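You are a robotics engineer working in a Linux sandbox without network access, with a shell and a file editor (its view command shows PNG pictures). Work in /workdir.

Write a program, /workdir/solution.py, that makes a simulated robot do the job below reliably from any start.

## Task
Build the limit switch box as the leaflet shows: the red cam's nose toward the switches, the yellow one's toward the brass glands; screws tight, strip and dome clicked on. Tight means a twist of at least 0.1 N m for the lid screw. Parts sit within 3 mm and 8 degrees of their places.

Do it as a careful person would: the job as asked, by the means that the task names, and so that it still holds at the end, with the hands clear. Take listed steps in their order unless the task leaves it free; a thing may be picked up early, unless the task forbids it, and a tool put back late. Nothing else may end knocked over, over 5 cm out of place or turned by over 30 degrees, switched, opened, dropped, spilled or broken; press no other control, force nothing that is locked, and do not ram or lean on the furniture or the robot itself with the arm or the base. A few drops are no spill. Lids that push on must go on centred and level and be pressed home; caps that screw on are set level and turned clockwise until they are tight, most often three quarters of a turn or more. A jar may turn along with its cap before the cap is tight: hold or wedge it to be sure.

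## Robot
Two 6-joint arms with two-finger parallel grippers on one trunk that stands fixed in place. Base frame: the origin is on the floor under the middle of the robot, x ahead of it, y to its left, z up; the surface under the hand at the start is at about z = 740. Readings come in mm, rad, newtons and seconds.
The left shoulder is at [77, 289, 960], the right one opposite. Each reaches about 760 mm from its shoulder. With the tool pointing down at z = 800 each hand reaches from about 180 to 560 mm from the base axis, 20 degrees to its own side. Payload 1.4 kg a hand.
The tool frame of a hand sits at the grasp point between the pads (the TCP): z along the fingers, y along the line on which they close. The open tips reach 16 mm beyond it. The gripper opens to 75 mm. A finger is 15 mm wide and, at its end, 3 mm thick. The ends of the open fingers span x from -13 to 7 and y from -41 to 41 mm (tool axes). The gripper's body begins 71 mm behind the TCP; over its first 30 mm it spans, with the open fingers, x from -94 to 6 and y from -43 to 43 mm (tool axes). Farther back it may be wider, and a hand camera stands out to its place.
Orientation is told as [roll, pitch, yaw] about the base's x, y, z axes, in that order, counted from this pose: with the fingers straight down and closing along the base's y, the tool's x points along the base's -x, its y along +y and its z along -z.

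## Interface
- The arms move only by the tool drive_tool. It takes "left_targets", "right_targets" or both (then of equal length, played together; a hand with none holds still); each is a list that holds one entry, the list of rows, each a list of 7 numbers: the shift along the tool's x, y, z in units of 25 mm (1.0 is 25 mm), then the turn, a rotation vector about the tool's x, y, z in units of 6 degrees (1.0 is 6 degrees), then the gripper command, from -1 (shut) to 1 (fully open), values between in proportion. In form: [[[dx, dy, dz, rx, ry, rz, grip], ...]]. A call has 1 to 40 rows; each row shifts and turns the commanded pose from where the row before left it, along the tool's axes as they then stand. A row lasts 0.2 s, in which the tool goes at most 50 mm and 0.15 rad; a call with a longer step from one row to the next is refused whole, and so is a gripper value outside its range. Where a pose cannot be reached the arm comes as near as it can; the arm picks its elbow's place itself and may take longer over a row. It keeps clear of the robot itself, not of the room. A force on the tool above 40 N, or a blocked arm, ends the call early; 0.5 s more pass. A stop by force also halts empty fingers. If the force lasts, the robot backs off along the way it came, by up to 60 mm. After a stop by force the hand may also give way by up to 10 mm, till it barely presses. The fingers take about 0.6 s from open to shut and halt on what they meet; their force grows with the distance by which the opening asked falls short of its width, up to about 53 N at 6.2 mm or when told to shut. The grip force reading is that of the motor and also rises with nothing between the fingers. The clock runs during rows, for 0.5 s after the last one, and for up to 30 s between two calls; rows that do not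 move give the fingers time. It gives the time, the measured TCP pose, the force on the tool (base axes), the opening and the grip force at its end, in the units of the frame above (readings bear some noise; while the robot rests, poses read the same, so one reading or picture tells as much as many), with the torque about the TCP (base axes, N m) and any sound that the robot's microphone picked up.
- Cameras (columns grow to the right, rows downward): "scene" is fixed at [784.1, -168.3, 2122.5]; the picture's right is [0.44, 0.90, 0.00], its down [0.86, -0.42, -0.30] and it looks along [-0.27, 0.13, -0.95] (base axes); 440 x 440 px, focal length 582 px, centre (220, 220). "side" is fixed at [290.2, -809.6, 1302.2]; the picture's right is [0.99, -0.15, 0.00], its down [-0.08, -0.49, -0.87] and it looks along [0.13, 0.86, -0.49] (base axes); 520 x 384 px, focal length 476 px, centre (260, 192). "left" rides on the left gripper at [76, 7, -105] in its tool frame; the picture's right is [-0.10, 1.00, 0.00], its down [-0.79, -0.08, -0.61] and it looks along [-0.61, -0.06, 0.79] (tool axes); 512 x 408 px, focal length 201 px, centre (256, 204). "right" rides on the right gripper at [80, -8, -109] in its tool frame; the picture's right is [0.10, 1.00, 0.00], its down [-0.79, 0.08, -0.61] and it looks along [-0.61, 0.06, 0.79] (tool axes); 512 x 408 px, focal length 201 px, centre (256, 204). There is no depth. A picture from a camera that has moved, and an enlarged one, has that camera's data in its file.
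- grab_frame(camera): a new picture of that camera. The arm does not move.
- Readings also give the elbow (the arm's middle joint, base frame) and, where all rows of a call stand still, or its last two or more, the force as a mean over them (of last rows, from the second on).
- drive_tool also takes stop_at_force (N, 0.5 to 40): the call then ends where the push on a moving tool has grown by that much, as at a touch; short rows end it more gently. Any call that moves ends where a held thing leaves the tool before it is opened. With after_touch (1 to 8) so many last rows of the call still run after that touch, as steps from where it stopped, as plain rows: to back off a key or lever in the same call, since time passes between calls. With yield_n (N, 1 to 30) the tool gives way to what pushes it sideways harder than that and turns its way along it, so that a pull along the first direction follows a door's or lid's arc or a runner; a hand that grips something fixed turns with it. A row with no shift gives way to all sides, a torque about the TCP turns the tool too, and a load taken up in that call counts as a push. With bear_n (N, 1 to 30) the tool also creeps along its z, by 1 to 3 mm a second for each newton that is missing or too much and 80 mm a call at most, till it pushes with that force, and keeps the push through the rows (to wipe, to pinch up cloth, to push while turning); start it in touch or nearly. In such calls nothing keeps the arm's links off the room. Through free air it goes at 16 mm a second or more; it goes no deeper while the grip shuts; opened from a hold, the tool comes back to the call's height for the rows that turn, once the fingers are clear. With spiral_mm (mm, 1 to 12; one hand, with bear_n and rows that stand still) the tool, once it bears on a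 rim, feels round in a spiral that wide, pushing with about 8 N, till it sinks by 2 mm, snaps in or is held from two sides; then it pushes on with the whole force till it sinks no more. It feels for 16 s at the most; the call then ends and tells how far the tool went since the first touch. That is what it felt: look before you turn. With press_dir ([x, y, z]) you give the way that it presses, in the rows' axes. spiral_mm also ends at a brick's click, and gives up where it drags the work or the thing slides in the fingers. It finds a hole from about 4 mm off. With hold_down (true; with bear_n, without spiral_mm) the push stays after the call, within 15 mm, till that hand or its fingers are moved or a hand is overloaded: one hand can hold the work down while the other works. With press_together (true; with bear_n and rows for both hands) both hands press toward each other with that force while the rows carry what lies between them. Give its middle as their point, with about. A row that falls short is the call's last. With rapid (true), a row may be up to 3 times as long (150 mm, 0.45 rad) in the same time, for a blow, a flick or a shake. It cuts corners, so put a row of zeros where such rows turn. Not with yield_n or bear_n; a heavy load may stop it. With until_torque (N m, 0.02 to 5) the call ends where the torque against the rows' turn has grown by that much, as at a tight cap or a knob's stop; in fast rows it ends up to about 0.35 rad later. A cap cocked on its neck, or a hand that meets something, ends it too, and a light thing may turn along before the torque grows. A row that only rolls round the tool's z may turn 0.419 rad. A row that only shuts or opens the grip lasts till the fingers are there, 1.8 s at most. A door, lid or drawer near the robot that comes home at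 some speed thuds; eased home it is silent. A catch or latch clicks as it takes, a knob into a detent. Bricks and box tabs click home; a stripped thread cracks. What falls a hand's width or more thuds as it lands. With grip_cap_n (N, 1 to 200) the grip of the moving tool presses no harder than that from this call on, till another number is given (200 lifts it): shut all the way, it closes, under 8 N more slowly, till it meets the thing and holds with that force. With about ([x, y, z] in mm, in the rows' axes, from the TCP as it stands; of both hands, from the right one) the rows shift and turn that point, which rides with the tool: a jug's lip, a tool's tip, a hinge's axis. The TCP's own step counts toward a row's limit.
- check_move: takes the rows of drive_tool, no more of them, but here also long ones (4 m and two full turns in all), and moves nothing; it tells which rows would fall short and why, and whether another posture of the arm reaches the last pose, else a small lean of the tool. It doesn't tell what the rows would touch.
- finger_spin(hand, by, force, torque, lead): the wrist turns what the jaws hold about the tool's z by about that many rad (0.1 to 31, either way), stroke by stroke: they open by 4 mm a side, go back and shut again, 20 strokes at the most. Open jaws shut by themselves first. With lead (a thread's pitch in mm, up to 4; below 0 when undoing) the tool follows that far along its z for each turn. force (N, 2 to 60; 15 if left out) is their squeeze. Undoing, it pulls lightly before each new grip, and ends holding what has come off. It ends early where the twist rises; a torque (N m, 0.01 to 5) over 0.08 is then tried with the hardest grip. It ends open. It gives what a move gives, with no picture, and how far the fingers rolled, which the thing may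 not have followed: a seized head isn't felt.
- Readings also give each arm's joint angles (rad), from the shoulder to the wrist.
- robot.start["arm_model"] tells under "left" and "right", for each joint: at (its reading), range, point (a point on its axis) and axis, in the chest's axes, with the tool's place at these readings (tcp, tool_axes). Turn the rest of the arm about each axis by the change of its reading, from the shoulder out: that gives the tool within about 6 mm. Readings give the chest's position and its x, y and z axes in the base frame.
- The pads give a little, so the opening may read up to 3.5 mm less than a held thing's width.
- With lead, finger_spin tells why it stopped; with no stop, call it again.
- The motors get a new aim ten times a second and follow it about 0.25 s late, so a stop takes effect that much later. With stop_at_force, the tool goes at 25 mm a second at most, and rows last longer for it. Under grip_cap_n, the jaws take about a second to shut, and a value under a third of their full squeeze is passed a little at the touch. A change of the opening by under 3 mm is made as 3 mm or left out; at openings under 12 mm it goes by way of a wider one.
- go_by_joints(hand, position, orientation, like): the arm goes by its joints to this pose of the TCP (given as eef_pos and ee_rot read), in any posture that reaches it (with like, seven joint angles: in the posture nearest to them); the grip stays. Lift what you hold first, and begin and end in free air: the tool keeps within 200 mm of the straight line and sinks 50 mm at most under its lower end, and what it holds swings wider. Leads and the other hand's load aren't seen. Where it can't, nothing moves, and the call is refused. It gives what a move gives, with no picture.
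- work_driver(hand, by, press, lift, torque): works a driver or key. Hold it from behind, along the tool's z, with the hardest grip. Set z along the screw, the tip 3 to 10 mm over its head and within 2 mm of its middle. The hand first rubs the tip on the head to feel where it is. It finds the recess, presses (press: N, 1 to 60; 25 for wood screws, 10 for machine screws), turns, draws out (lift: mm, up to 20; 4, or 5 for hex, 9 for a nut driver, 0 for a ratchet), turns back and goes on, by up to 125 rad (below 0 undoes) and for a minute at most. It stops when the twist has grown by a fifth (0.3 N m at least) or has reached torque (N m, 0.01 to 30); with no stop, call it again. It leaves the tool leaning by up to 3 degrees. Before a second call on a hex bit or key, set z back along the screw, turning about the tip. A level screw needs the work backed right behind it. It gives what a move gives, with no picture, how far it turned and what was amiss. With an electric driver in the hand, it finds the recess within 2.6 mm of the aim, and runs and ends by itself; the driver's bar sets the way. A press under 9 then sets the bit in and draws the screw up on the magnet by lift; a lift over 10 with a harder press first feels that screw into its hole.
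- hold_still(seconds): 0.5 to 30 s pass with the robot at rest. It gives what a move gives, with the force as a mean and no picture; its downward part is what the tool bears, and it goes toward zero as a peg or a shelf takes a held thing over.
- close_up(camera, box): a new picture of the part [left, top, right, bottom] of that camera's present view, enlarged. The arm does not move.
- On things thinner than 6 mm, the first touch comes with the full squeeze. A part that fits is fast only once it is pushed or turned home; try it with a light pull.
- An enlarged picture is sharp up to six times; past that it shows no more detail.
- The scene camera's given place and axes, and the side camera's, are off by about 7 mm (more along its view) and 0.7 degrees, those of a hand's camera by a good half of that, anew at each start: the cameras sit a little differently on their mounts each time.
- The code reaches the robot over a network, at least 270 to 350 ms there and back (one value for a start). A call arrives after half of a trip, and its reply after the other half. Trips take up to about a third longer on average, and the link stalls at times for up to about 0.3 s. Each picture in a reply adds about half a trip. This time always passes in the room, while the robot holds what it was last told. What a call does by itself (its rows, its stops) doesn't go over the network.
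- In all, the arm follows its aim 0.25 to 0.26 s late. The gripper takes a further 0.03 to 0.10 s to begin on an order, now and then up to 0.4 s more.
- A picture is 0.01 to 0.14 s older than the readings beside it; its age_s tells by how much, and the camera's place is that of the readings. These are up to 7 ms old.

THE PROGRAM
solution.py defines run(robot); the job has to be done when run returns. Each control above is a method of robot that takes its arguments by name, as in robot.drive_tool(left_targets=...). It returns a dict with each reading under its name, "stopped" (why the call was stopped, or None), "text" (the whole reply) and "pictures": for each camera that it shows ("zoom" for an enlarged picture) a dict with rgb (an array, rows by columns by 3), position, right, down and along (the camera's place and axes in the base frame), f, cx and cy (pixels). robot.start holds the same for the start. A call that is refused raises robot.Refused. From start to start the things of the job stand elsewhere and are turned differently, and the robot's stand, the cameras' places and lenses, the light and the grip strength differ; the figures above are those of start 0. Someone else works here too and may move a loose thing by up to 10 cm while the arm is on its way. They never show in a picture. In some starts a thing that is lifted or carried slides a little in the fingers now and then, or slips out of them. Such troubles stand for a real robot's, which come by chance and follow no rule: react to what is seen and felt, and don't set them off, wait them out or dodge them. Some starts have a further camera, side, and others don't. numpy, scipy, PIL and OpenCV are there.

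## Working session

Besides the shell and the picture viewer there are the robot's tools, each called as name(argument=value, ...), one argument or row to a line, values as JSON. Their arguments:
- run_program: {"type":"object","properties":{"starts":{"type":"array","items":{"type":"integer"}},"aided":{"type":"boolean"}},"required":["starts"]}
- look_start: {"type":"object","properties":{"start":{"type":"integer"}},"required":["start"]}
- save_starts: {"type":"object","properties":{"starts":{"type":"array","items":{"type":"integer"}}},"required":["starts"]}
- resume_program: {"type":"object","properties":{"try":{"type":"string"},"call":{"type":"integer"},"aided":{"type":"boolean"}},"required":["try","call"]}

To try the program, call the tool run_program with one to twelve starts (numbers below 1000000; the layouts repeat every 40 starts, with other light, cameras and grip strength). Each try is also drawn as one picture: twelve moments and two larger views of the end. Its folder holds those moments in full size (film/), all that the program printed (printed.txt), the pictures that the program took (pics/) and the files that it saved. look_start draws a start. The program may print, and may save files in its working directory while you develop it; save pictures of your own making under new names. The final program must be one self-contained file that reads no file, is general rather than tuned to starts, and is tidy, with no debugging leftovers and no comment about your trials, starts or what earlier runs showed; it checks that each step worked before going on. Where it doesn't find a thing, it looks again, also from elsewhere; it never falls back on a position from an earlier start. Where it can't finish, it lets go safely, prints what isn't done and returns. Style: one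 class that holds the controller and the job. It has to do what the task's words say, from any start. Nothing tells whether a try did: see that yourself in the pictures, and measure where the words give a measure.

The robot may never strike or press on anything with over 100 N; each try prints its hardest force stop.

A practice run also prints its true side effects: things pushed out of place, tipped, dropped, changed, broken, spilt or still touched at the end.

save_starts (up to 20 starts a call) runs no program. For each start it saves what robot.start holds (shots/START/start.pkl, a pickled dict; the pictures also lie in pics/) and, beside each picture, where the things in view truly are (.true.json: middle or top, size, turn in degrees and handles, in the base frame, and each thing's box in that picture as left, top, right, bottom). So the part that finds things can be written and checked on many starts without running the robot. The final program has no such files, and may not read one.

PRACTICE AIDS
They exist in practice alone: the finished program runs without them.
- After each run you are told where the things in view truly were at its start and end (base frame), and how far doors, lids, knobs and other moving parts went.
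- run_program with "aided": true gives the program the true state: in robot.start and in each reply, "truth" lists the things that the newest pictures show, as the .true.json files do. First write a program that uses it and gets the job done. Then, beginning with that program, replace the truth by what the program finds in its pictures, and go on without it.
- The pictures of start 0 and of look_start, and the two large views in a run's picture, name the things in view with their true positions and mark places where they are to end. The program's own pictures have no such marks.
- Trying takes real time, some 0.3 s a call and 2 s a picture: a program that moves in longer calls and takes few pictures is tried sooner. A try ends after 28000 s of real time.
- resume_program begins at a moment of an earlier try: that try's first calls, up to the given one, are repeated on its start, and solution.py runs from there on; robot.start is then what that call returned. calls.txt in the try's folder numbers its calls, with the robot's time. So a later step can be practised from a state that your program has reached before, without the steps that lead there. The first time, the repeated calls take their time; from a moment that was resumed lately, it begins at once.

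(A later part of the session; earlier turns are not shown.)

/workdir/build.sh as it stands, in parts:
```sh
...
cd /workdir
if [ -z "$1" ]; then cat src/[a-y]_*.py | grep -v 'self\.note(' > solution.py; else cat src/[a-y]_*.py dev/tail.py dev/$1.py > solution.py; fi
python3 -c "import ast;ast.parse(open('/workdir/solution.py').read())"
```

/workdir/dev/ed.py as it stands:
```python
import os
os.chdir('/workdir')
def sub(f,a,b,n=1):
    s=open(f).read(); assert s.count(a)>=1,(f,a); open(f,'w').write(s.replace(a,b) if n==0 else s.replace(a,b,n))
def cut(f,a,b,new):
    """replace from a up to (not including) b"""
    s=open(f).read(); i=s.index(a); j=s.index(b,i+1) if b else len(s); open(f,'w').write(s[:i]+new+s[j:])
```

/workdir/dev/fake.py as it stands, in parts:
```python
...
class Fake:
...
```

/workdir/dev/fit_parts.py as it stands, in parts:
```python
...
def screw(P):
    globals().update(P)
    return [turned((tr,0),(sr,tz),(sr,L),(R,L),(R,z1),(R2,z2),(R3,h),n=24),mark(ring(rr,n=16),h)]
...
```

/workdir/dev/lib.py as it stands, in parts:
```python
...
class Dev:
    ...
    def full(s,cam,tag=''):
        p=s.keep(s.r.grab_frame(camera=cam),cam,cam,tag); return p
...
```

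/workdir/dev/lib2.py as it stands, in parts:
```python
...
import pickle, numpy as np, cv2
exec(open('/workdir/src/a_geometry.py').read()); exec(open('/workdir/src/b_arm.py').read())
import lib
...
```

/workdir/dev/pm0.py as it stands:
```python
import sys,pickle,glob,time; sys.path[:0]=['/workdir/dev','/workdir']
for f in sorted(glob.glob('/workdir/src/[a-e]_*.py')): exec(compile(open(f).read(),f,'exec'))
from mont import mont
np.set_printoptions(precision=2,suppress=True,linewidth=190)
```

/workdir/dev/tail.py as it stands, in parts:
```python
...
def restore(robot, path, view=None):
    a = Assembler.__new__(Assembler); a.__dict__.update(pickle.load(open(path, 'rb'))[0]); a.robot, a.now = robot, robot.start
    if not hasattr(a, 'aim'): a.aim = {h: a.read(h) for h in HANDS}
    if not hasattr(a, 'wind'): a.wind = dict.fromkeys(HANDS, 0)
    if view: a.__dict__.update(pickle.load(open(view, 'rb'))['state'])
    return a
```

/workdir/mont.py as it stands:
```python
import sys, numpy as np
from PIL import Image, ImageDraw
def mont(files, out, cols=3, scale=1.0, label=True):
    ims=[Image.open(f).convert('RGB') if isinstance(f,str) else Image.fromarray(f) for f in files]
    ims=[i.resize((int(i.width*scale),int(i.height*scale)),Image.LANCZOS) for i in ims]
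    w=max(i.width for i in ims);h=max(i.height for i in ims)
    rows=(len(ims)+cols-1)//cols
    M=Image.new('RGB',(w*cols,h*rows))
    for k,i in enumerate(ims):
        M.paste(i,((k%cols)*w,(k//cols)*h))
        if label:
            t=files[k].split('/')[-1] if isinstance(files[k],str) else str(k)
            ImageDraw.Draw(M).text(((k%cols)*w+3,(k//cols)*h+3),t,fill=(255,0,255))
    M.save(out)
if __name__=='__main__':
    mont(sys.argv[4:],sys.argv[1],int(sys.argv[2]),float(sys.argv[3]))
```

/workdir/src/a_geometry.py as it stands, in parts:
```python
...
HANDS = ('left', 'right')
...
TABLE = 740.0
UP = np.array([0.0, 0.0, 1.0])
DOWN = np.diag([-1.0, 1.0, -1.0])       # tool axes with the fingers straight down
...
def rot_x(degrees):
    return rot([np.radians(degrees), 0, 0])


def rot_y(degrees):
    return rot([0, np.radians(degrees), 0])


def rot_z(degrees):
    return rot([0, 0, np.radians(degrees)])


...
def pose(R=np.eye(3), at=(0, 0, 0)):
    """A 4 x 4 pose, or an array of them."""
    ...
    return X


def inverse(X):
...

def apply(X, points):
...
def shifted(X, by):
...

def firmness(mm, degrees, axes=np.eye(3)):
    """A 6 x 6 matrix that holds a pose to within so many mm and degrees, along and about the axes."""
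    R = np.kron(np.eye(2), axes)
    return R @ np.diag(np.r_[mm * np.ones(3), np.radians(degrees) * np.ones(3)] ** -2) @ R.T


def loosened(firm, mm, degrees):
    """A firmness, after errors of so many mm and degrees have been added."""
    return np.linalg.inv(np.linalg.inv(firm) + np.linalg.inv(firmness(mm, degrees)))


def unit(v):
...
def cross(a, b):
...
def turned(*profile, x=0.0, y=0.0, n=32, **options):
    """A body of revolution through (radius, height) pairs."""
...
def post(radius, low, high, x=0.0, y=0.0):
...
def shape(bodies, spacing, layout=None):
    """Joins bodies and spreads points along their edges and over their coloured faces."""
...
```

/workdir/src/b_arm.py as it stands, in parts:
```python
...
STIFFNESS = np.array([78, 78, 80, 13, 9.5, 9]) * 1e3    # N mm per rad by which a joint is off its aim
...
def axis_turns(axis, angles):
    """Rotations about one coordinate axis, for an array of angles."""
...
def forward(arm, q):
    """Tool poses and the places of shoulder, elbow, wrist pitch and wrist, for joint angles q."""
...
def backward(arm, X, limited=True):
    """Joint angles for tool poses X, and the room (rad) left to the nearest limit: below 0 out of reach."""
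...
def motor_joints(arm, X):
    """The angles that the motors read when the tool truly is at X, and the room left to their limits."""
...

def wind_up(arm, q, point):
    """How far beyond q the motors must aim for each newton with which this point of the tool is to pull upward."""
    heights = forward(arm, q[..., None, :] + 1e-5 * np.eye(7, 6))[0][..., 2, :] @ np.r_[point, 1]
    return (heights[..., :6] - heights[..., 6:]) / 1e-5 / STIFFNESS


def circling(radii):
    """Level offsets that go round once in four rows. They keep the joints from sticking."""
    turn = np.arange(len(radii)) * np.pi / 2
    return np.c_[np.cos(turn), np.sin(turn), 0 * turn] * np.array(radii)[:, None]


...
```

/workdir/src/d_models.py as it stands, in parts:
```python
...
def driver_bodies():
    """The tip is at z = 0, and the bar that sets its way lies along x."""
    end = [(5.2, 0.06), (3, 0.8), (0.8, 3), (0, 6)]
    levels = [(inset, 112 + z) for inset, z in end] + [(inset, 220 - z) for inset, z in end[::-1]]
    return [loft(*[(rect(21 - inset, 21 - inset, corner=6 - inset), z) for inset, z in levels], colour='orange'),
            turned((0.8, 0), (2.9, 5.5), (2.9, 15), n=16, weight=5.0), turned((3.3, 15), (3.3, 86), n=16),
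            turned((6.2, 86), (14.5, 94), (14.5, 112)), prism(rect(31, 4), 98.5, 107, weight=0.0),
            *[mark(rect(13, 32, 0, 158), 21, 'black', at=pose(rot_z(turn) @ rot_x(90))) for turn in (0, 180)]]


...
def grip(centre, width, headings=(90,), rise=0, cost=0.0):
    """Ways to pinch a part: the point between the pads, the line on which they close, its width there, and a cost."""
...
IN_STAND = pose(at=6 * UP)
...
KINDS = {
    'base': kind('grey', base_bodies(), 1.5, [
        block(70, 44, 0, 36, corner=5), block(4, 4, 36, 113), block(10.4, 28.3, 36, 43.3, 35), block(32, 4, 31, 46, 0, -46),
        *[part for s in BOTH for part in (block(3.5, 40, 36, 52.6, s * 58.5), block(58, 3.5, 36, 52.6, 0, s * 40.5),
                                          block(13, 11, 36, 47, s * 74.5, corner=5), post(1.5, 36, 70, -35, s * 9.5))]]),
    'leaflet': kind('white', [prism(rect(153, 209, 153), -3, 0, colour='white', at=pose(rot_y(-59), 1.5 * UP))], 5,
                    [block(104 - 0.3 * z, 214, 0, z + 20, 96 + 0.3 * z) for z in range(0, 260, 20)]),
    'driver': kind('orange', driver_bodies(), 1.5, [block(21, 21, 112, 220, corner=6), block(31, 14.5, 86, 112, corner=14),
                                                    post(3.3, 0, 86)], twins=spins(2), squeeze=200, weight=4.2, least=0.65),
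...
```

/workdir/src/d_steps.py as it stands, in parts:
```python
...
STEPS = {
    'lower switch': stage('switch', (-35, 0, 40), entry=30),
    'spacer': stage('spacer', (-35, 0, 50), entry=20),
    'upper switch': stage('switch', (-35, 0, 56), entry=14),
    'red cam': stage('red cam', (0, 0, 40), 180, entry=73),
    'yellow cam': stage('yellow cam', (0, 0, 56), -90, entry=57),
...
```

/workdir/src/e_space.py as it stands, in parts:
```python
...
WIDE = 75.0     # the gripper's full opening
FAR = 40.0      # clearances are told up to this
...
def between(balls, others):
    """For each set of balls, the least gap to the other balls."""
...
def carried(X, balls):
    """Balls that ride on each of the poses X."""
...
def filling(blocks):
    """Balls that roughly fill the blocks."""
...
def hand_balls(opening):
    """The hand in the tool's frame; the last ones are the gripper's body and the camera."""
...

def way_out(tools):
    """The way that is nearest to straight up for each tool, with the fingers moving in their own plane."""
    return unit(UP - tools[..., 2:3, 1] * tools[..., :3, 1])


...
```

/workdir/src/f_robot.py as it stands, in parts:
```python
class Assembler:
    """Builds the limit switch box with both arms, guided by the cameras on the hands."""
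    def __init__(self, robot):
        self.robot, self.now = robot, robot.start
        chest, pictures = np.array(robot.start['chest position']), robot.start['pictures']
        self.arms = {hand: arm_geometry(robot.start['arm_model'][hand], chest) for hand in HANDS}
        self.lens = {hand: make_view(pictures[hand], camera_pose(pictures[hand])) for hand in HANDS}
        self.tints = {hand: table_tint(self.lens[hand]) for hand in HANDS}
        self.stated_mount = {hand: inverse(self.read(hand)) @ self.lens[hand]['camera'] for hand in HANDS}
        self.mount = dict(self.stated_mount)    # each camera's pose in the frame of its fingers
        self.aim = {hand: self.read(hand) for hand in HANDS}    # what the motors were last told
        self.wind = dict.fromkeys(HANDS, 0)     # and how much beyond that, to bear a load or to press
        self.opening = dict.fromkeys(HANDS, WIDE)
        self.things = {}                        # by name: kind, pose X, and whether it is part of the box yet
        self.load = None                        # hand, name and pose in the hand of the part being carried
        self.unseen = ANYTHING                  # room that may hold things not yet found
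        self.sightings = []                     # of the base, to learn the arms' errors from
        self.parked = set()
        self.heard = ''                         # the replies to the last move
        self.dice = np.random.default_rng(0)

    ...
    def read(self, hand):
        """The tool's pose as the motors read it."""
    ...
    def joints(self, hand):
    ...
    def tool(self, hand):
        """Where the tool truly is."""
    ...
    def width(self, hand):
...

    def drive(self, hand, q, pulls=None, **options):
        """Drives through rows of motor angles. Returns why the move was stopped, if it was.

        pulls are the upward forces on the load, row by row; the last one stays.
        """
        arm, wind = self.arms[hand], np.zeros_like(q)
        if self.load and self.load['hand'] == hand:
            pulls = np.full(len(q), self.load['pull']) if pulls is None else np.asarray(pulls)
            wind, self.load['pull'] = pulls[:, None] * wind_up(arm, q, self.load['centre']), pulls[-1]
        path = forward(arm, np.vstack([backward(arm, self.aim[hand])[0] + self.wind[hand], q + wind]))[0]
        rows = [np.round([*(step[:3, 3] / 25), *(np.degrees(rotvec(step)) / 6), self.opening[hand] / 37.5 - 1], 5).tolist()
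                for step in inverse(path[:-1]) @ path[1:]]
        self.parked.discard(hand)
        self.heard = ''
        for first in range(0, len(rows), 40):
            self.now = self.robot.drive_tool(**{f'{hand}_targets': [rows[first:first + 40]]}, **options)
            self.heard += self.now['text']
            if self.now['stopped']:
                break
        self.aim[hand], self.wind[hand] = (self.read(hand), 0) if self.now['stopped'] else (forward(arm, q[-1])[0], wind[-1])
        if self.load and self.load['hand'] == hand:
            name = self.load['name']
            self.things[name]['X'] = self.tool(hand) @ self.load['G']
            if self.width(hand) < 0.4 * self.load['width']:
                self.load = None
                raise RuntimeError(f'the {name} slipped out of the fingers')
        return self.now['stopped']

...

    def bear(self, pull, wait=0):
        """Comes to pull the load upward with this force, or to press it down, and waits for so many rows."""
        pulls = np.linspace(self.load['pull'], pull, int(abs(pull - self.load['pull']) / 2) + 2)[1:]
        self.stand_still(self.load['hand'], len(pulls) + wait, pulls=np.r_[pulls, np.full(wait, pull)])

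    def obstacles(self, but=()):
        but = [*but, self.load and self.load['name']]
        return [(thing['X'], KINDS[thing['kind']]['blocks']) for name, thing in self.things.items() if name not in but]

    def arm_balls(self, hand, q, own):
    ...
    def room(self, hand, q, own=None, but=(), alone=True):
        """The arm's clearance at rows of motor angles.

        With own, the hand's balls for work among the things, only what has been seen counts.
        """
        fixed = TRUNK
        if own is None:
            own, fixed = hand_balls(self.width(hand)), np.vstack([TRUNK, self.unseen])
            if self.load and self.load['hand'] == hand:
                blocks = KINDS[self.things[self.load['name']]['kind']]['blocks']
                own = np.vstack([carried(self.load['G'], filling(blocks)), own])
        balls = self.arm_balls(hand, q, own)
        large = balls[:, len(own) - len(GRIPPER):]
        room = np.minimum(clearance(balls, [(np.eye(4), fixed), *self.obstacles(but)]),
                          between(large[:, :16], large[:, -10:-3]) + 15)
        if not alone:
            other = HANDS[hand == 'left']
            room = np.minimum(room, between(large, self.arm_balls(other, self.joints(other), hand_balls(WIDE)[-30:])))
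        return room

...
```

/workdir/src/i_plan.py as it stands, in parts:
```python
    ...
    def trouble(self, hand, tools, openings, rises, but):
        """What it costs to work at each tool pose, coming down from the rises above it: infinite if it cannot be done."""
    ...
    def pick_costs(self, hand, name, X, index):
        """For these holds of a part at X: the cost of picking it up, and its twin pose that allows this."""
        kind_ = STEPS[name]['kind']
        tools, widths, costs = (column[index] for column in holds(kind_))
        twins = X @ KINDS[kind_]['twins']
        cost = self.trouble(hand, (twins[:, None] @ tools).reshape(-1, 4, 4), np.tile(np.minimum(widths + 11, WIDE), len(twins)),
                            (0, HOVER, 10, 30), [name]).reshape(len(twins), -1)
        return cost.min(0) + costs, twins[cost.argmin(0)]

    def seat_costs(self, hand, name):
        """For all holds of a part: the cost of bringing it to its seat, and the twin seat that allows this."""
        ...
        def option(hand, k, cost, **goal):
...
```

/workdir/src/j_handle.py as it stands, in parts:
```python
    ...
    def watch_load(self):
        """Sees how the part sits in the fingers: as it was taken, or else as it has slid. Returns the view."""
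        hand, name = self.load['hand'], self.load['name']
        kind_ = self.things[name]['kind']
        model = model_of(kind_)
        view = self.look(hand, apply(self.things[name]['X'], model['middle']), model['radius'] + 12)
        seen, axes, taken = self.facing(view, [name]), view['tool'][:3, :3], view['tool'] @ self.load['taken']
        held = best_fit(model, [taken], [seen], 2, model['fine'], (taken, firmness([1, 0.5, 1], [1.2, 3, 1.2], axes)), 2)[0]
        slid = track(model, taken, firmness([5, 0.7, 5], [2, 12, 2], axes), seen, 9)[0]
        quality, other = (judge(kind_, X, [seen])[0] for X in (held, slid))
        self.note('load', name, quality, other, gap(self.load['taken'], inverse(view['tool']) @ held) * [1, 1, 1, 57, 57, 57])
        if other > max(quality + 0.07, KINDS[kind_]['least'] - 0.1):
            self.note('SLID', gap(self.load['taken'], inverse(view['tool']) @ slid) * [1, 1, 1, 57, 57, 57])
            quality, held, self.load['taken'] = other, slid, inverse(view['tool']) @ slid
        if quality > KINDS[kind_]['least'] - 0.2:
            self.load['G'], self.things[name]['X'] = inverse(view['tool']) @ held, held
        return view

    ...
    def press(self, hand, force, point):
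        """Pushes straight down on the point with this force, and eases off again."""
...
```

View /tmp/v.png

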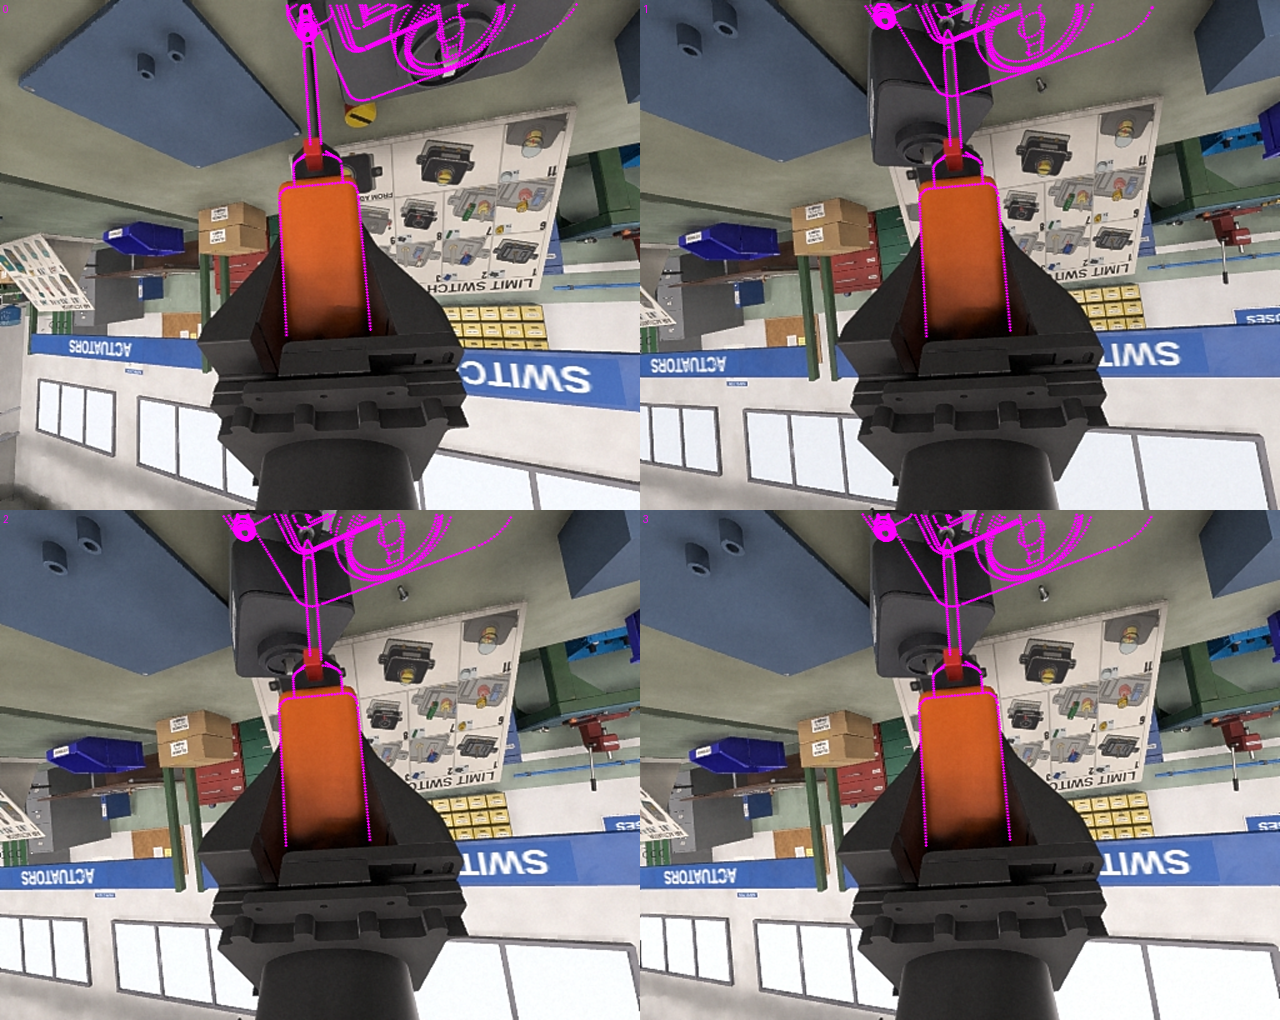

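```bash
cd /workdir/dev; grep -h ' box ' ../runs/01[89]_start17/log.txt ../runs/020_start17/log.txt | awk '{print $5}' | tr '\n' ' '; python3 - <<'E'
from ed import *
f='src/a_geometry.py'
cut(f,'def firmness','def loosened','''def firmness(mm, degrees, axes=np.eye(3), about=np.zeros(3)):
    """A 6 x 6 matrix that holds a pose to within so many mm and degrees, along and about the axes.

    The mm hold for the point to which about leads from the pose's origin.
    """
    J = np.kron(np.eye(2), axes.T)
    J[:3, 3:] = cross(about, axes.T)
    return J.T @ np.diag(np.r_[mm * np.ones(3), np.radians(degrees) * np.ones(3)] ** -2) @ J


''')
cut('src/b_arm.py','def wind_up','def circling','''def wind_up(arm, q):
    """How far beyond q the motors must aim for each newton with which the fingertips are to pull straight up."""
    heights = forward(arm, q[..., None, :] + 1e-5 * np.eye(7, 6))[0][..., 2, :] @ [0, 0, 10, 1]
    return (heights[..., :6] - heights[..., 6:]) / 1e-5 / STIFFNESS


''')
f='src/d_models.py'
sub(f,"turned((0.8, 0), (2.9, 5.5), (2.9, 15), n=16, weight=5.0), turned((3.3, 15), (3.3, 86), n=16),","turned((1, -0.4), (3, 6), (3, 12), n=16, weight=5.0), turned((3, 12), (3, 24), (3.3, 26), (3.3, 86), n=16),")
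sub(f,"driver_bodies(), 1.5,","driver_bodies(), 0.8,")
sub(f,"post(1.5, 36, 70, -35, s * 9.5))]]),","post(1.5, 36, 70, -35, s * 9.5))]],\n        grips=grip((0, 0, 98), 8, [0, 90]), squeeze=200, weight=5.0, least=0.6),")
f='src/f_robot.py'
cut(f,'    def drive(','        rows = [np.round','''    def drive(self, hand, q, press=0.0, **options):
        """Drives through rows of motor angles, bearing the load and pressing down by so many N.

        Returns why the move was stopped, if it was.
        """
        arm, load = self.arms[hand], self.load if self.load and self.load['hand'] == hand else None
        pull = (KINDS[load['kind']]['weight'] if load else 0) - press
        pulls = np.r_[np.linspace(self.pull[hand], pull, int(np.ceil(abs(pull - self.pull[hand]) / 2)) + 1), np.full(len(q), pull)]
        q = np.vstack([backward(arm, self.aim[hand])[0], np.tile(q[0], (len(pulls) - len(q) - 1, 1)), q])
        path = forward(arm, q + pulls[:, None] * wind_up(arm, q))[0]
''')
cut(f,"        self.aim[hand], self.wind[hand] =","        return self.now['stopped']",'''        self.aim[hand], self.pull[hand] = (self.read(hand), 0) if self.now['stopped'] else (forward(arm, q[-1])[0], pull)
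        if load:
            self.things[load['name']]['X'] = self.tool(hand) @ load['G']
            if self.width(hand) < 0.4 * load['width']:
                self.load = None
                raise RuntimeError(f"the {load['name']} slipped out of the fingers")
''')
sub(f,"        self.wind = dict.fromkeys(HANDS, 0)     # and how much beyond that, to bear a load or to press\n","        self.pull = dict.fromkeys(HANDS, 0)     # and with what upward force\n")
cut(f,"    def bear(","    def obstacles",'''    def press(self, hand, force):
        """Pushes straight down with this force, from where the tool stands."""
        if self.drive(hand, np.tile(self.joints(hand), (3, 1)), force):
            raise RuntimeError(f'the {hand} hand pressed too hard')

''')
sub(f,"blocks = KINDS[self.things[self.load['name']]['kind']]['blocks']\n                own = np.vstack([carried(self.load['G'], filling(blocks)), own])","own = np.vstack([carried(self.load['G'], filling(KINDS[self.load['kind']]['blocks'])), own])")
sub('dev/tail.py',"    if not hasattr(a, 'wind'): a.wind = dict.fromkeys(HANDS, 0)\n","""    if not hasattr(a, 'pull'): a.pull = dict.fromkeys(HANDS, 0)
    if 'stand' not in a.things:
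        X = a.things['driver']['X']; a.things['stand'] = dict(kind='stand', X=X, firm=firmness(5, 3)); a.things['driver'] = dict(kind='driver', X=X @ IN_STAND, firm=firmness(5, 3))
    a.things['base'].setdefault('firm', firmness(2, 1))
""")
f='src/e_space.py'
sub(f,'def way_out(','''def driver_hold(tilt):
    """The tool's pose on the driver's sides, tilted from its axis so that the camera is on the side of the tip."""
    R = rot_y(tilt) @ rot_x(180)
    return pose(R, np.interp(tilt, [30, 40, 50, 55], [150, 144, 132, 129]) * UP - 8 * R[:, 2])


def way_out(''')
f='src/d_steps.py'
open(f,'a').write('''SCREWS = ('first screw', 'second screw')
INSIDE = tuple(STEPS)[:6]   # what the lid covers
THREAD = 5.5                # how far a screw sinks from its seat till it is tight
RECESS = 15.8               # the height of the bottom of its recess, in its own frame
LID_TOP = 91.0
''')
f='src/i_plan.py'
sub(f,"""        kind_ = STEPS[name]['kind']
        tools, widths, costs = (column""","""        kind_ = self.things[name]['kind']
        tools, widths, costs = (column""")
open('src/k_screw.py','w').write('''
    # ------------------------------------------------------------ driving the screws

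    def plan_driver(self):
        """The grip for the driver. The nearer the hand is to its axis, the better the camera sees the screw."""
        holds_ = np.array([twin @ driver_hold(tilt) for tilt in range(30, 66, 5) for twin in KINDS['driver']['twins']])
        tools, wide, options = self.things['driver']['X'] @ holds_, np.full(len(holds_), WIDE), []
        for hand in HANDS:
            cost = (self.trouble(hand, tools, wide, (0, 40, 85), ['driver']) + 2 * tools[:, 2, 2]
                    + self.trouble(hand, tools @ pose(at=-100 * UP), wide, (0,), ['driver']))
            options.append(dict(cost=cost.min(), hand=hand, tool=holds_[cost.argmin()], width=42, twin=np.eye(4)))
        best = min(options, key=lambda option: option['cost'])
        if not np.isfinite(best['cost']):
            raise RuntimeError('no grip reaches the driver')
        return best

    def plan_driving(self, name):
        """The driver's seat in a screw, and where the other hand can hold the lid down, both in the box's frame."""
        hand, box, hold = self.load['hand'], self.things['base']['X'], inverse(self.load['G'])
        helper, recess = HANDS[hand == 'left'], apply(STEPS[name]['seat'], RECESS * UP)
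        seats = pose(axis_turns(2, np.radians(np.arange(0, 360, 10))), recess)
        tools = box @ seats @ hold
        toward_box = unit((seats @ hold)[:, :2, 2]) @ unit(-recess[:2])
        costs = self.trouble(hand, tools, np.full(len(tools), 42), (0, 55), ['driver']) + 3 * np.maximum(0.2 - toward_box, 0) ** 2
        rests = np.array([pose(rot_z(turn) @ rot_y(tilt) @ DOWN, (x, y, LID_TOP + 6 * np.sin(np.radians(abs(tilt))))) @ pose(at=-16 * UP)
                          for x in (-45, 45) for y in (-22, 0, 22) for tilt in range(-45, 46, 15) for turn in range(0, 360, 20)])
        rest_costs = (self.trouble(helper, box @ rests, np.full(len(rests), 16), (8, 45), ())
                      - np.linalg.norm(rests[:, :2, 3] - recess[:2], axis=1) / 100)
        rests, rest_costs = rests[np.isfinite(rest_costs)], rest_costs[np.isfinite(rest_costs)]

        def swept(arm, X, rise, own):
            q = motor_joints(self.arms[arm], np.stack([X, shifted(X, rise * UP)], -3))[0]
            return self.arm_balls(arm, q, own).reshape(*X.shape[:-2], 2 * len(own) + 20, 4)

        others, options = swept(helper, box @ rests, 45, hand_balls(16)[-40:]), []
        own = np.vstack([carried(self.load['G'], filling(KINDS['driver']['blocks'][:2])), hand_balls(42)[-40:]])
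        for k in np.flatnonzero(np.isfinite(costs) & (len(rests) > 0)):
            room = between(others, swept(hand, tools[k], 55, own))
            total = np.where(room > 8, costs[k] + rest_costs + 2 * np.maximum(1 - room / FAR, 0) ** 2, np.inf)
            options.append((total.min(), seats[k], rests[total.argmin()]))
        return min(options, key=lambda option: option[0], default=(np.inf, None, None))
''')
E
cd ..; ./build.sh exp6; cat dev/fake.py; cat > dev/t_site.py <<'E'
from pm import *
from fake import Assembler, Fake
import sys,time
a=Assembler(Fake(17)); tilt=int(sys.argv[1])
a.load=dict(hand='left',name='driver',kind='driver',G=inverse(driver_hold(tilt)))
for x in (300,350,400,450,500):
  for y in (-160,-80,0,80,160):
    out=f'{x} {y:4d} '
    for yaw in range(-90,90,20):
        B=pose(rot_z(yaw),(x,y,TABLE)); a.things={'base':dict(kind='base',X=B),'lid':dict(kind='lid',X=B@STEPS['lid']['seat'])}
        out+=' %4.1f'%max(a.plan_driving(n)[0] for n in SCREWS)
    print(out,flush=True)
E
cd dev; export OMP_NUM_THREADS=1 OPENBLAS_NUM_THREADS=1; (python3 t_site.py 30 > /tmp/a.txt & time python3 t_site.py 55 > /tmp/b.txt; wait); paste /tmp/a.txt /tmp/b.txt
```

```text
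0.67 0.66 0.67 0.67 0.64 0.66 0.72 0.72 0.71 0.71 0.7 0.71 0.69 0.69 0.68 0.67 0.66 0.68 0.72 0.73 0.72 0.74 0.74 0.68 0.68 0.69 0.69 0.68 0.65 0.66 0.69 0.7 0.7 0.67 0.68 0.68 0.69 0.69 0.69 0.68 0.67 0.68 0.66 0.67 0.7 0.67 0.67 0.66 0.67 0.66 0.67 0.66 0.66 0.68 0.64 0.64 0.65 0.65 0.64 0.6 0.68 0.67 0.68 0.67 0.68 0.66 0.62 0.6 0.54 # offline stand-in for the robot: moves only
from pm0 import *
for f in sorted(glob.glob('/workdir/src/[f-y]_*.py'))[:1]: pass
exec(compile(''.join(open(f).read() for f in sorted(glob.glob('/workdir/src/[f-y]_*.py'))),'cls','exec'))
from scipy.spatial.transform import Rotation as Rot
class Fake:
    Refused=ValueError
    def __init__(s,k):
        s.start=pickle.load(open(f'/workdir/shots/{k}/start.pkl','rb')); s.now=dict(s.start); s.rows=0; s.calls=0
    def drive_tool(s,**k):
        s.now=dict(s.now); s.calls+=1
        for h in HANDS:
            if h+'_targets' in k:
                X=pose(Rot.from_euler('xyz',s.now[h+'_ee_rot']).as_matrix()@DOWN,s.now[h+'_eef_pos'])
                for r in k[h+'_targets'][0]:
                    assert np.linalg.norm(r[:3])<=2 and np.linalg.norm(r[3:6])*6<=8.59 or (np.linalg.norm(r[:5])<1e-6 and abs(r[5])<4),r
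                    X=X@pose(rot(np.radians(r[3:6])*6),np.array(r[:3])*25); s.rows+=1
                s.now[h+'_eef_pos']=X[:3,3]; s.now[h+'_ee_rot']=Rot.from_matrix(X[:3,:3]@DOWN).as_euler('xyz'); s.now[h+'_grip_width']=(r[6]+1)*37.5
        return s.now
Assembler.note=lambda s,*a: None
300 -160   inf  inf  inf  inf  inf  inf  inf  inf  inf	300 -160   inf  6.0  3.5  1.2 -0.1 -0.3 -0.2  1.0  3.5
300  -80   inf  inf  inf  4.0  1.1 -0.4 -0.2  2.3  inf	300  -80   4.7  3.4  1.8  0.3 -0.4 -0.4 -0.4  0.0  1.8
300    0   4.7  1.8  1.8  0.4 -0.5 -0.7 -0.7  0.0  6.8	300    0   5.1  3.2  1.0  0.3 -0.4 -0.4 -0.4 -0.2  1.2
300   80   inf  1.3  1.4  0.2 -0.5 -0.8 -0.9 -0.3  0.7	300   80   2.5  3.2  1.7  0.3 -0.3 -0.4 -0.3 -0.1  0.3
300  160   inf  2.1  1.8  0.6 -0.3 -0.4 -0.3  0.9  inf	300  160   inf  inf  2.5  1.0  0.2 -0.1  0.1  0.3  inf
350 -160   inf  inf  inf  inf  inf  inf  inf  inf  inf	350 -160   6.3  5.9  3.8  2.1  0.6 -0.3 -0.1  1.2  inf
350  -80   inf  inf  inf  inf  inf  1.3 -0.2  inf  inf	350  -80   4.3  3.6  2.3  0.8 -0.1 -0.3 -0.3  0.4  3.7
350    0   1.8  2.2  3.2  2.3  0.5 -0.5 -0.7  0.2  inf	350    0   4.2  2.9  1.4  0.4 -0.3 -0.3 -0.3 -0.1  1.6
350   80   0.6  0.2  1.1  0.9 -0.2 -0.6 -0.5  0.3  5.3	350   80   4.6  1.4  1.3  0.7 -0.2 -0.1 -0.0  0.4  1.8
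350  160   5.0  1.6  0.9  1.2  0.1 -0.4  0.1  inf  inf	350  160   inf  4.9  2.6  1.2  0.3  0.1  0.2  1.2  inf
400 -160   inf  inf  inf  inf  inf  inf  inf  inf  inf	400 -160   inf  inf  5.7  3.9  1.8  0.1  0.1  2.5  inf
400  -80   inf  inf  inf  inf  inf  inf  inf  inf  inf	400  -80   5.6  4.3  3.2  1.8  0.5 -0.3 -0.2  0.8  4.5
400    0   2.1  5.2  inf  inf  3.7  0.9 -0.5  0.4  inf	400    0   4.9  2.3  2.2  1.1  0.2 -0.3 -0.2  0.2  2.0
400   80  -0.2  0.7  2.1  2.5  1.0 -0.2 -0.2  0.1  inf	400   80   4.4  0.7  1.1  0.8  0.2 -0.1  0.2  0.4  1.3
400  160   inf  0.8  0.6  1.3  0.7 -0.2  0.8  inf  inf	400  160   inf  inf  2.9  1.6  0.4  0.2  0.5  2.5  inf
450 -160   inf  inf  inf  inf  inf  inf  inf  inf  inf	450 -160   inf  inf  inf  inf  inf  1.5  0.2  2.8  inf
450  -80   inf  inf  inf  inf  inf  inf  inf  inf  inf	450  -80   inf  inf  4.8  3.3  1.6  0.1 -0.0  1.3  inf
450    0   inf  inf  inf  inf  inf  inf  inf  inf  inf	450    0   inf  5.0  3.8  2.3  0.8 -0.1  0.3  3.3  3.5
450   80   1.1  3.0  6.1  inf  4.5  2.0  1.2  inf  1.9	450   80   6.2  1.5  2.1  1.9  0.9  0.2  0.7  inf  inf
450  160   inf  inf  4.8  3.6  2.6  1.1  inf  inf  inf	450  160   inf  inf  3.9  1.9  1.0  0.6  1.6  inf  inf
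500 -160   inf  inf  inf  inf  inf  inf  inf  inf  inf	500 -160   inf  inf  inf  inf  inf  inf  2.1  3.2  inf
500  -80   inf  inf  inf  inf  inf  inf  inf  inf  inf	500  -80   inf  inf  inf  6.6  3.9  1.4  0.3  1.4  inf
500    0   inf  inf  inf  inf  inf  inf  inf  inf  inf	500    0   inf  inf  inf  3.7  2.0  0.6  1.1  2.5  inf
500   80   inf  inf  inf  inf  inf  inf  inf  inf  inf	500   80   inf  inf  inf  3.4  1.7  0.5  1.7  inf  inf
500  160   inf  inf  inf  inf  inf  inf  inf  inf  inf	500  160   inf  inf  inf  3.3  1.6  inf  inf  inf  inf
real	8m45.515s
user	12m23.453s
sys	1m53.055s
```

```bash
cd /workdir/dev; export OMP_NUM_THREADS=1 OPENBLAS_NUM_THREADS=1; cat t_plan.py; cat > t_seat.py <<'E'
from pm import *
from fake import Assembler, Fake
import sys,time
a=Assembler(Fake(17)); print(' '*14,*[n[:9].rjust(9) for n in STEPS])
for x,y in ((300,40),(360,40),(420,40),(360,-140),(360,200),(440,-140)):
    for yaw in (int(sys.argv[1]),):
        B=pose(rot_z(yaw),(x,y,TABLE)); a.things={'base':dict(kind='base',X=B)}; out=f'{x} {y:4d} {yaw:4d} '
        for n,s in STEPS.items():
            out+=' %4.1f/%4.1f'%tuple(a.seat_costs(h,n)[0].min() for h in HANDS); a.things[n]=dict(kind=s['kind'],X=B@s['seat'],seat=s['seat'])
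        print(out,flush=True)
E
(python3 t_seat.py 25 > /tmp/a.txt & time python3 t_seat.py 205 > /tmp/b.txt; wait); cat /tmp/a.txt /tmp/b.txt
```

```text
import sys; sys.path.insert(0,'/workdir/dev')
from pm import *
from fake import Assembler, Fake
for run in sys.argv[1:]:
    s=int(run[9:]); a=Assembler(Fake(s%40)); S=state(run,'survey'); a.__dict__.update(S); out=''
    for n in STEPS:
        if n not in a.things: continue
        out+=f' |{n}:'; t0=time.time()
        for k in range(4):
            try: p=a.plan(n)
            except RuntimeError as e: out+=' NONE'; break
            if 'seat' in p: T=p['seat']@p['tool']; out+=f" {p['hand'][0]} {p['cost']:.1f} w{p['width']:.0f} t{angle(T[:3,2],-UP)*np.sign(T[2,0]):.0f}"; break
            out+=f" {p['hand'][0]}-put({p['cost']:.0f})"; Y=p['put']; K=KINDS[STEPS[n]['kind']]
            R=min((swing(Y[:3,:3]@tw[:3,:3]@r[2],UP) for r in K['rests'] for tw in K['twins']),key=lambda R:np.linalg.norm(rotvec(R)))
            a.things[n]['X']=pose(R@Y[:3,:3],Y[:3,3])
        if time.time()-t0>4: out+=f' {time.time()-t0:.0f}s'
        a.things[n]['X']=a.things['base']['X']@STEPS[n]['seat']
    print(s,out)
               lower swi    spacer upper swi   red cam yellow ca     strip       lid first scr second sc      drum      dome
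300   40   25   0.0/ 0.0  0.2/ 0.2  0.0/ 0.0  0.0/ 0.0  0.0/ 0.0  0.1/ 0.3  0.0/ 0.1  0.1/ 0.3  0.3/ 3.7 -0.0/-0.0  0.0/ 0.0
360   40   25   0.0/ 0.0  0.2/ 0.2  0.0/ 0.0  0.0/ 0.1  0.0/ 0.1  0.1/ 0.6  0.1/ 0.1  0.1/ inf  0.1/ 0.4 -0.0/ 0.1  0.0/ 0.2
420   40   25   0.0/ 0.1  0.2/ 0.4  0.0/ 0.1  0.0/ 0.4  0.1/ 0.4  0.4/ 1.6  0.1/ 0.3  0.4/ inf  0.1/ 0.4  0.0/ 0.3  0.1/ 0.6
360 -140   25   inf/ 0.0  inf/ 0.2  inf/ 0.0  2.6/ 0.0  1.1/ 0.0  5.6/ 0.1  0.7/-0.0  1.3/ 0.1  1.4/ 0.8  0.7/-0.0  1.8/ 0.0
360  200   25   0.0/ 0.9  0.2/ 1.2  0.0/ 1.0  0.0/ 2.6  0.0/ 2.5  0.1/ 5.4 -0.0/ 2.6  0.1/ inf  0.1/ 0.8 -0.0/ 2.2  0.0/ 4.9
440 -140   25   inf/ 0.0  inf/ 0.2  inf/ 0.0  inf/ 0.1  3.2/ 0.1  5.6/ 0.5  2.6/ 0.1  6.8/ 0.4  2.4/ 0.8  1.7/ 0.0  3.8/ 0.0
               lower swi    spacer upper swi   red cam yellow ca     strip       lid first scr second sc      drum      dome
300   40  205   0.0/ 0.1  0.2/ 0.4  0.0/ 0.1  0.0/ 0.1  0.0/ 0.0  0.1/ 0.1  0.0/ 0.1  0.3/ 3.7  0.1/ 0.3 -0.0/-0.0  0.0/ 0.0
360   40  205   0.0/ 0.1  0.2/ 0.4  0.0/ 0.1  0.0/ 0.1  0.0/ 0.1  0.1/ 0.1  0.1/ 0.1  0.1/ 0.4  0.1/ inf -0.0/ 0.1  0.0/ 0.2
420   40  205   0.1/ 0.7  0.4/ 1.0  0.1/ 0.7  0.0/ 0.4  0.0/ 0.4  0.1/ 0.6  0.1/ 0.3  0.1/ 0.4  0.4/ inf  0.0/ 0.3  0.1/ 0.6
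360 -140  205   inf/ 0.0  inf/ 0.2  inf/ 0.0  1.2/ 0.1  1.0/ 0.0  5.6/ 0.1  0.7/-0.0  1.4/ 0.8  1.3/ 0.1  0.7/-0.0  1.8/ 0.0
360  200  205   0.0/ 2.7  0.2/ 3.1  0.0/ 2.8  0.0/ 2.6  0.0/ 1.8  0.1/ 2.2 -0.0/ 2.6  0.1/ 0.8  0.1/ inf -0.0/ 2.2  0.0/ 4.9
440 -140  205   inf/ 0.1  inf/ 0.4  inf/ 0.1  3.1/ 0.1  2.7/ 0.1  5.6/ 0.1  2.6/ 0.1  2.4/ 0.8  6.8/ 0.4  1.7/ 0.0  3.8/ 0.0
real	0m22.008s
user	0m21.290s
sys	0m0.548s
```

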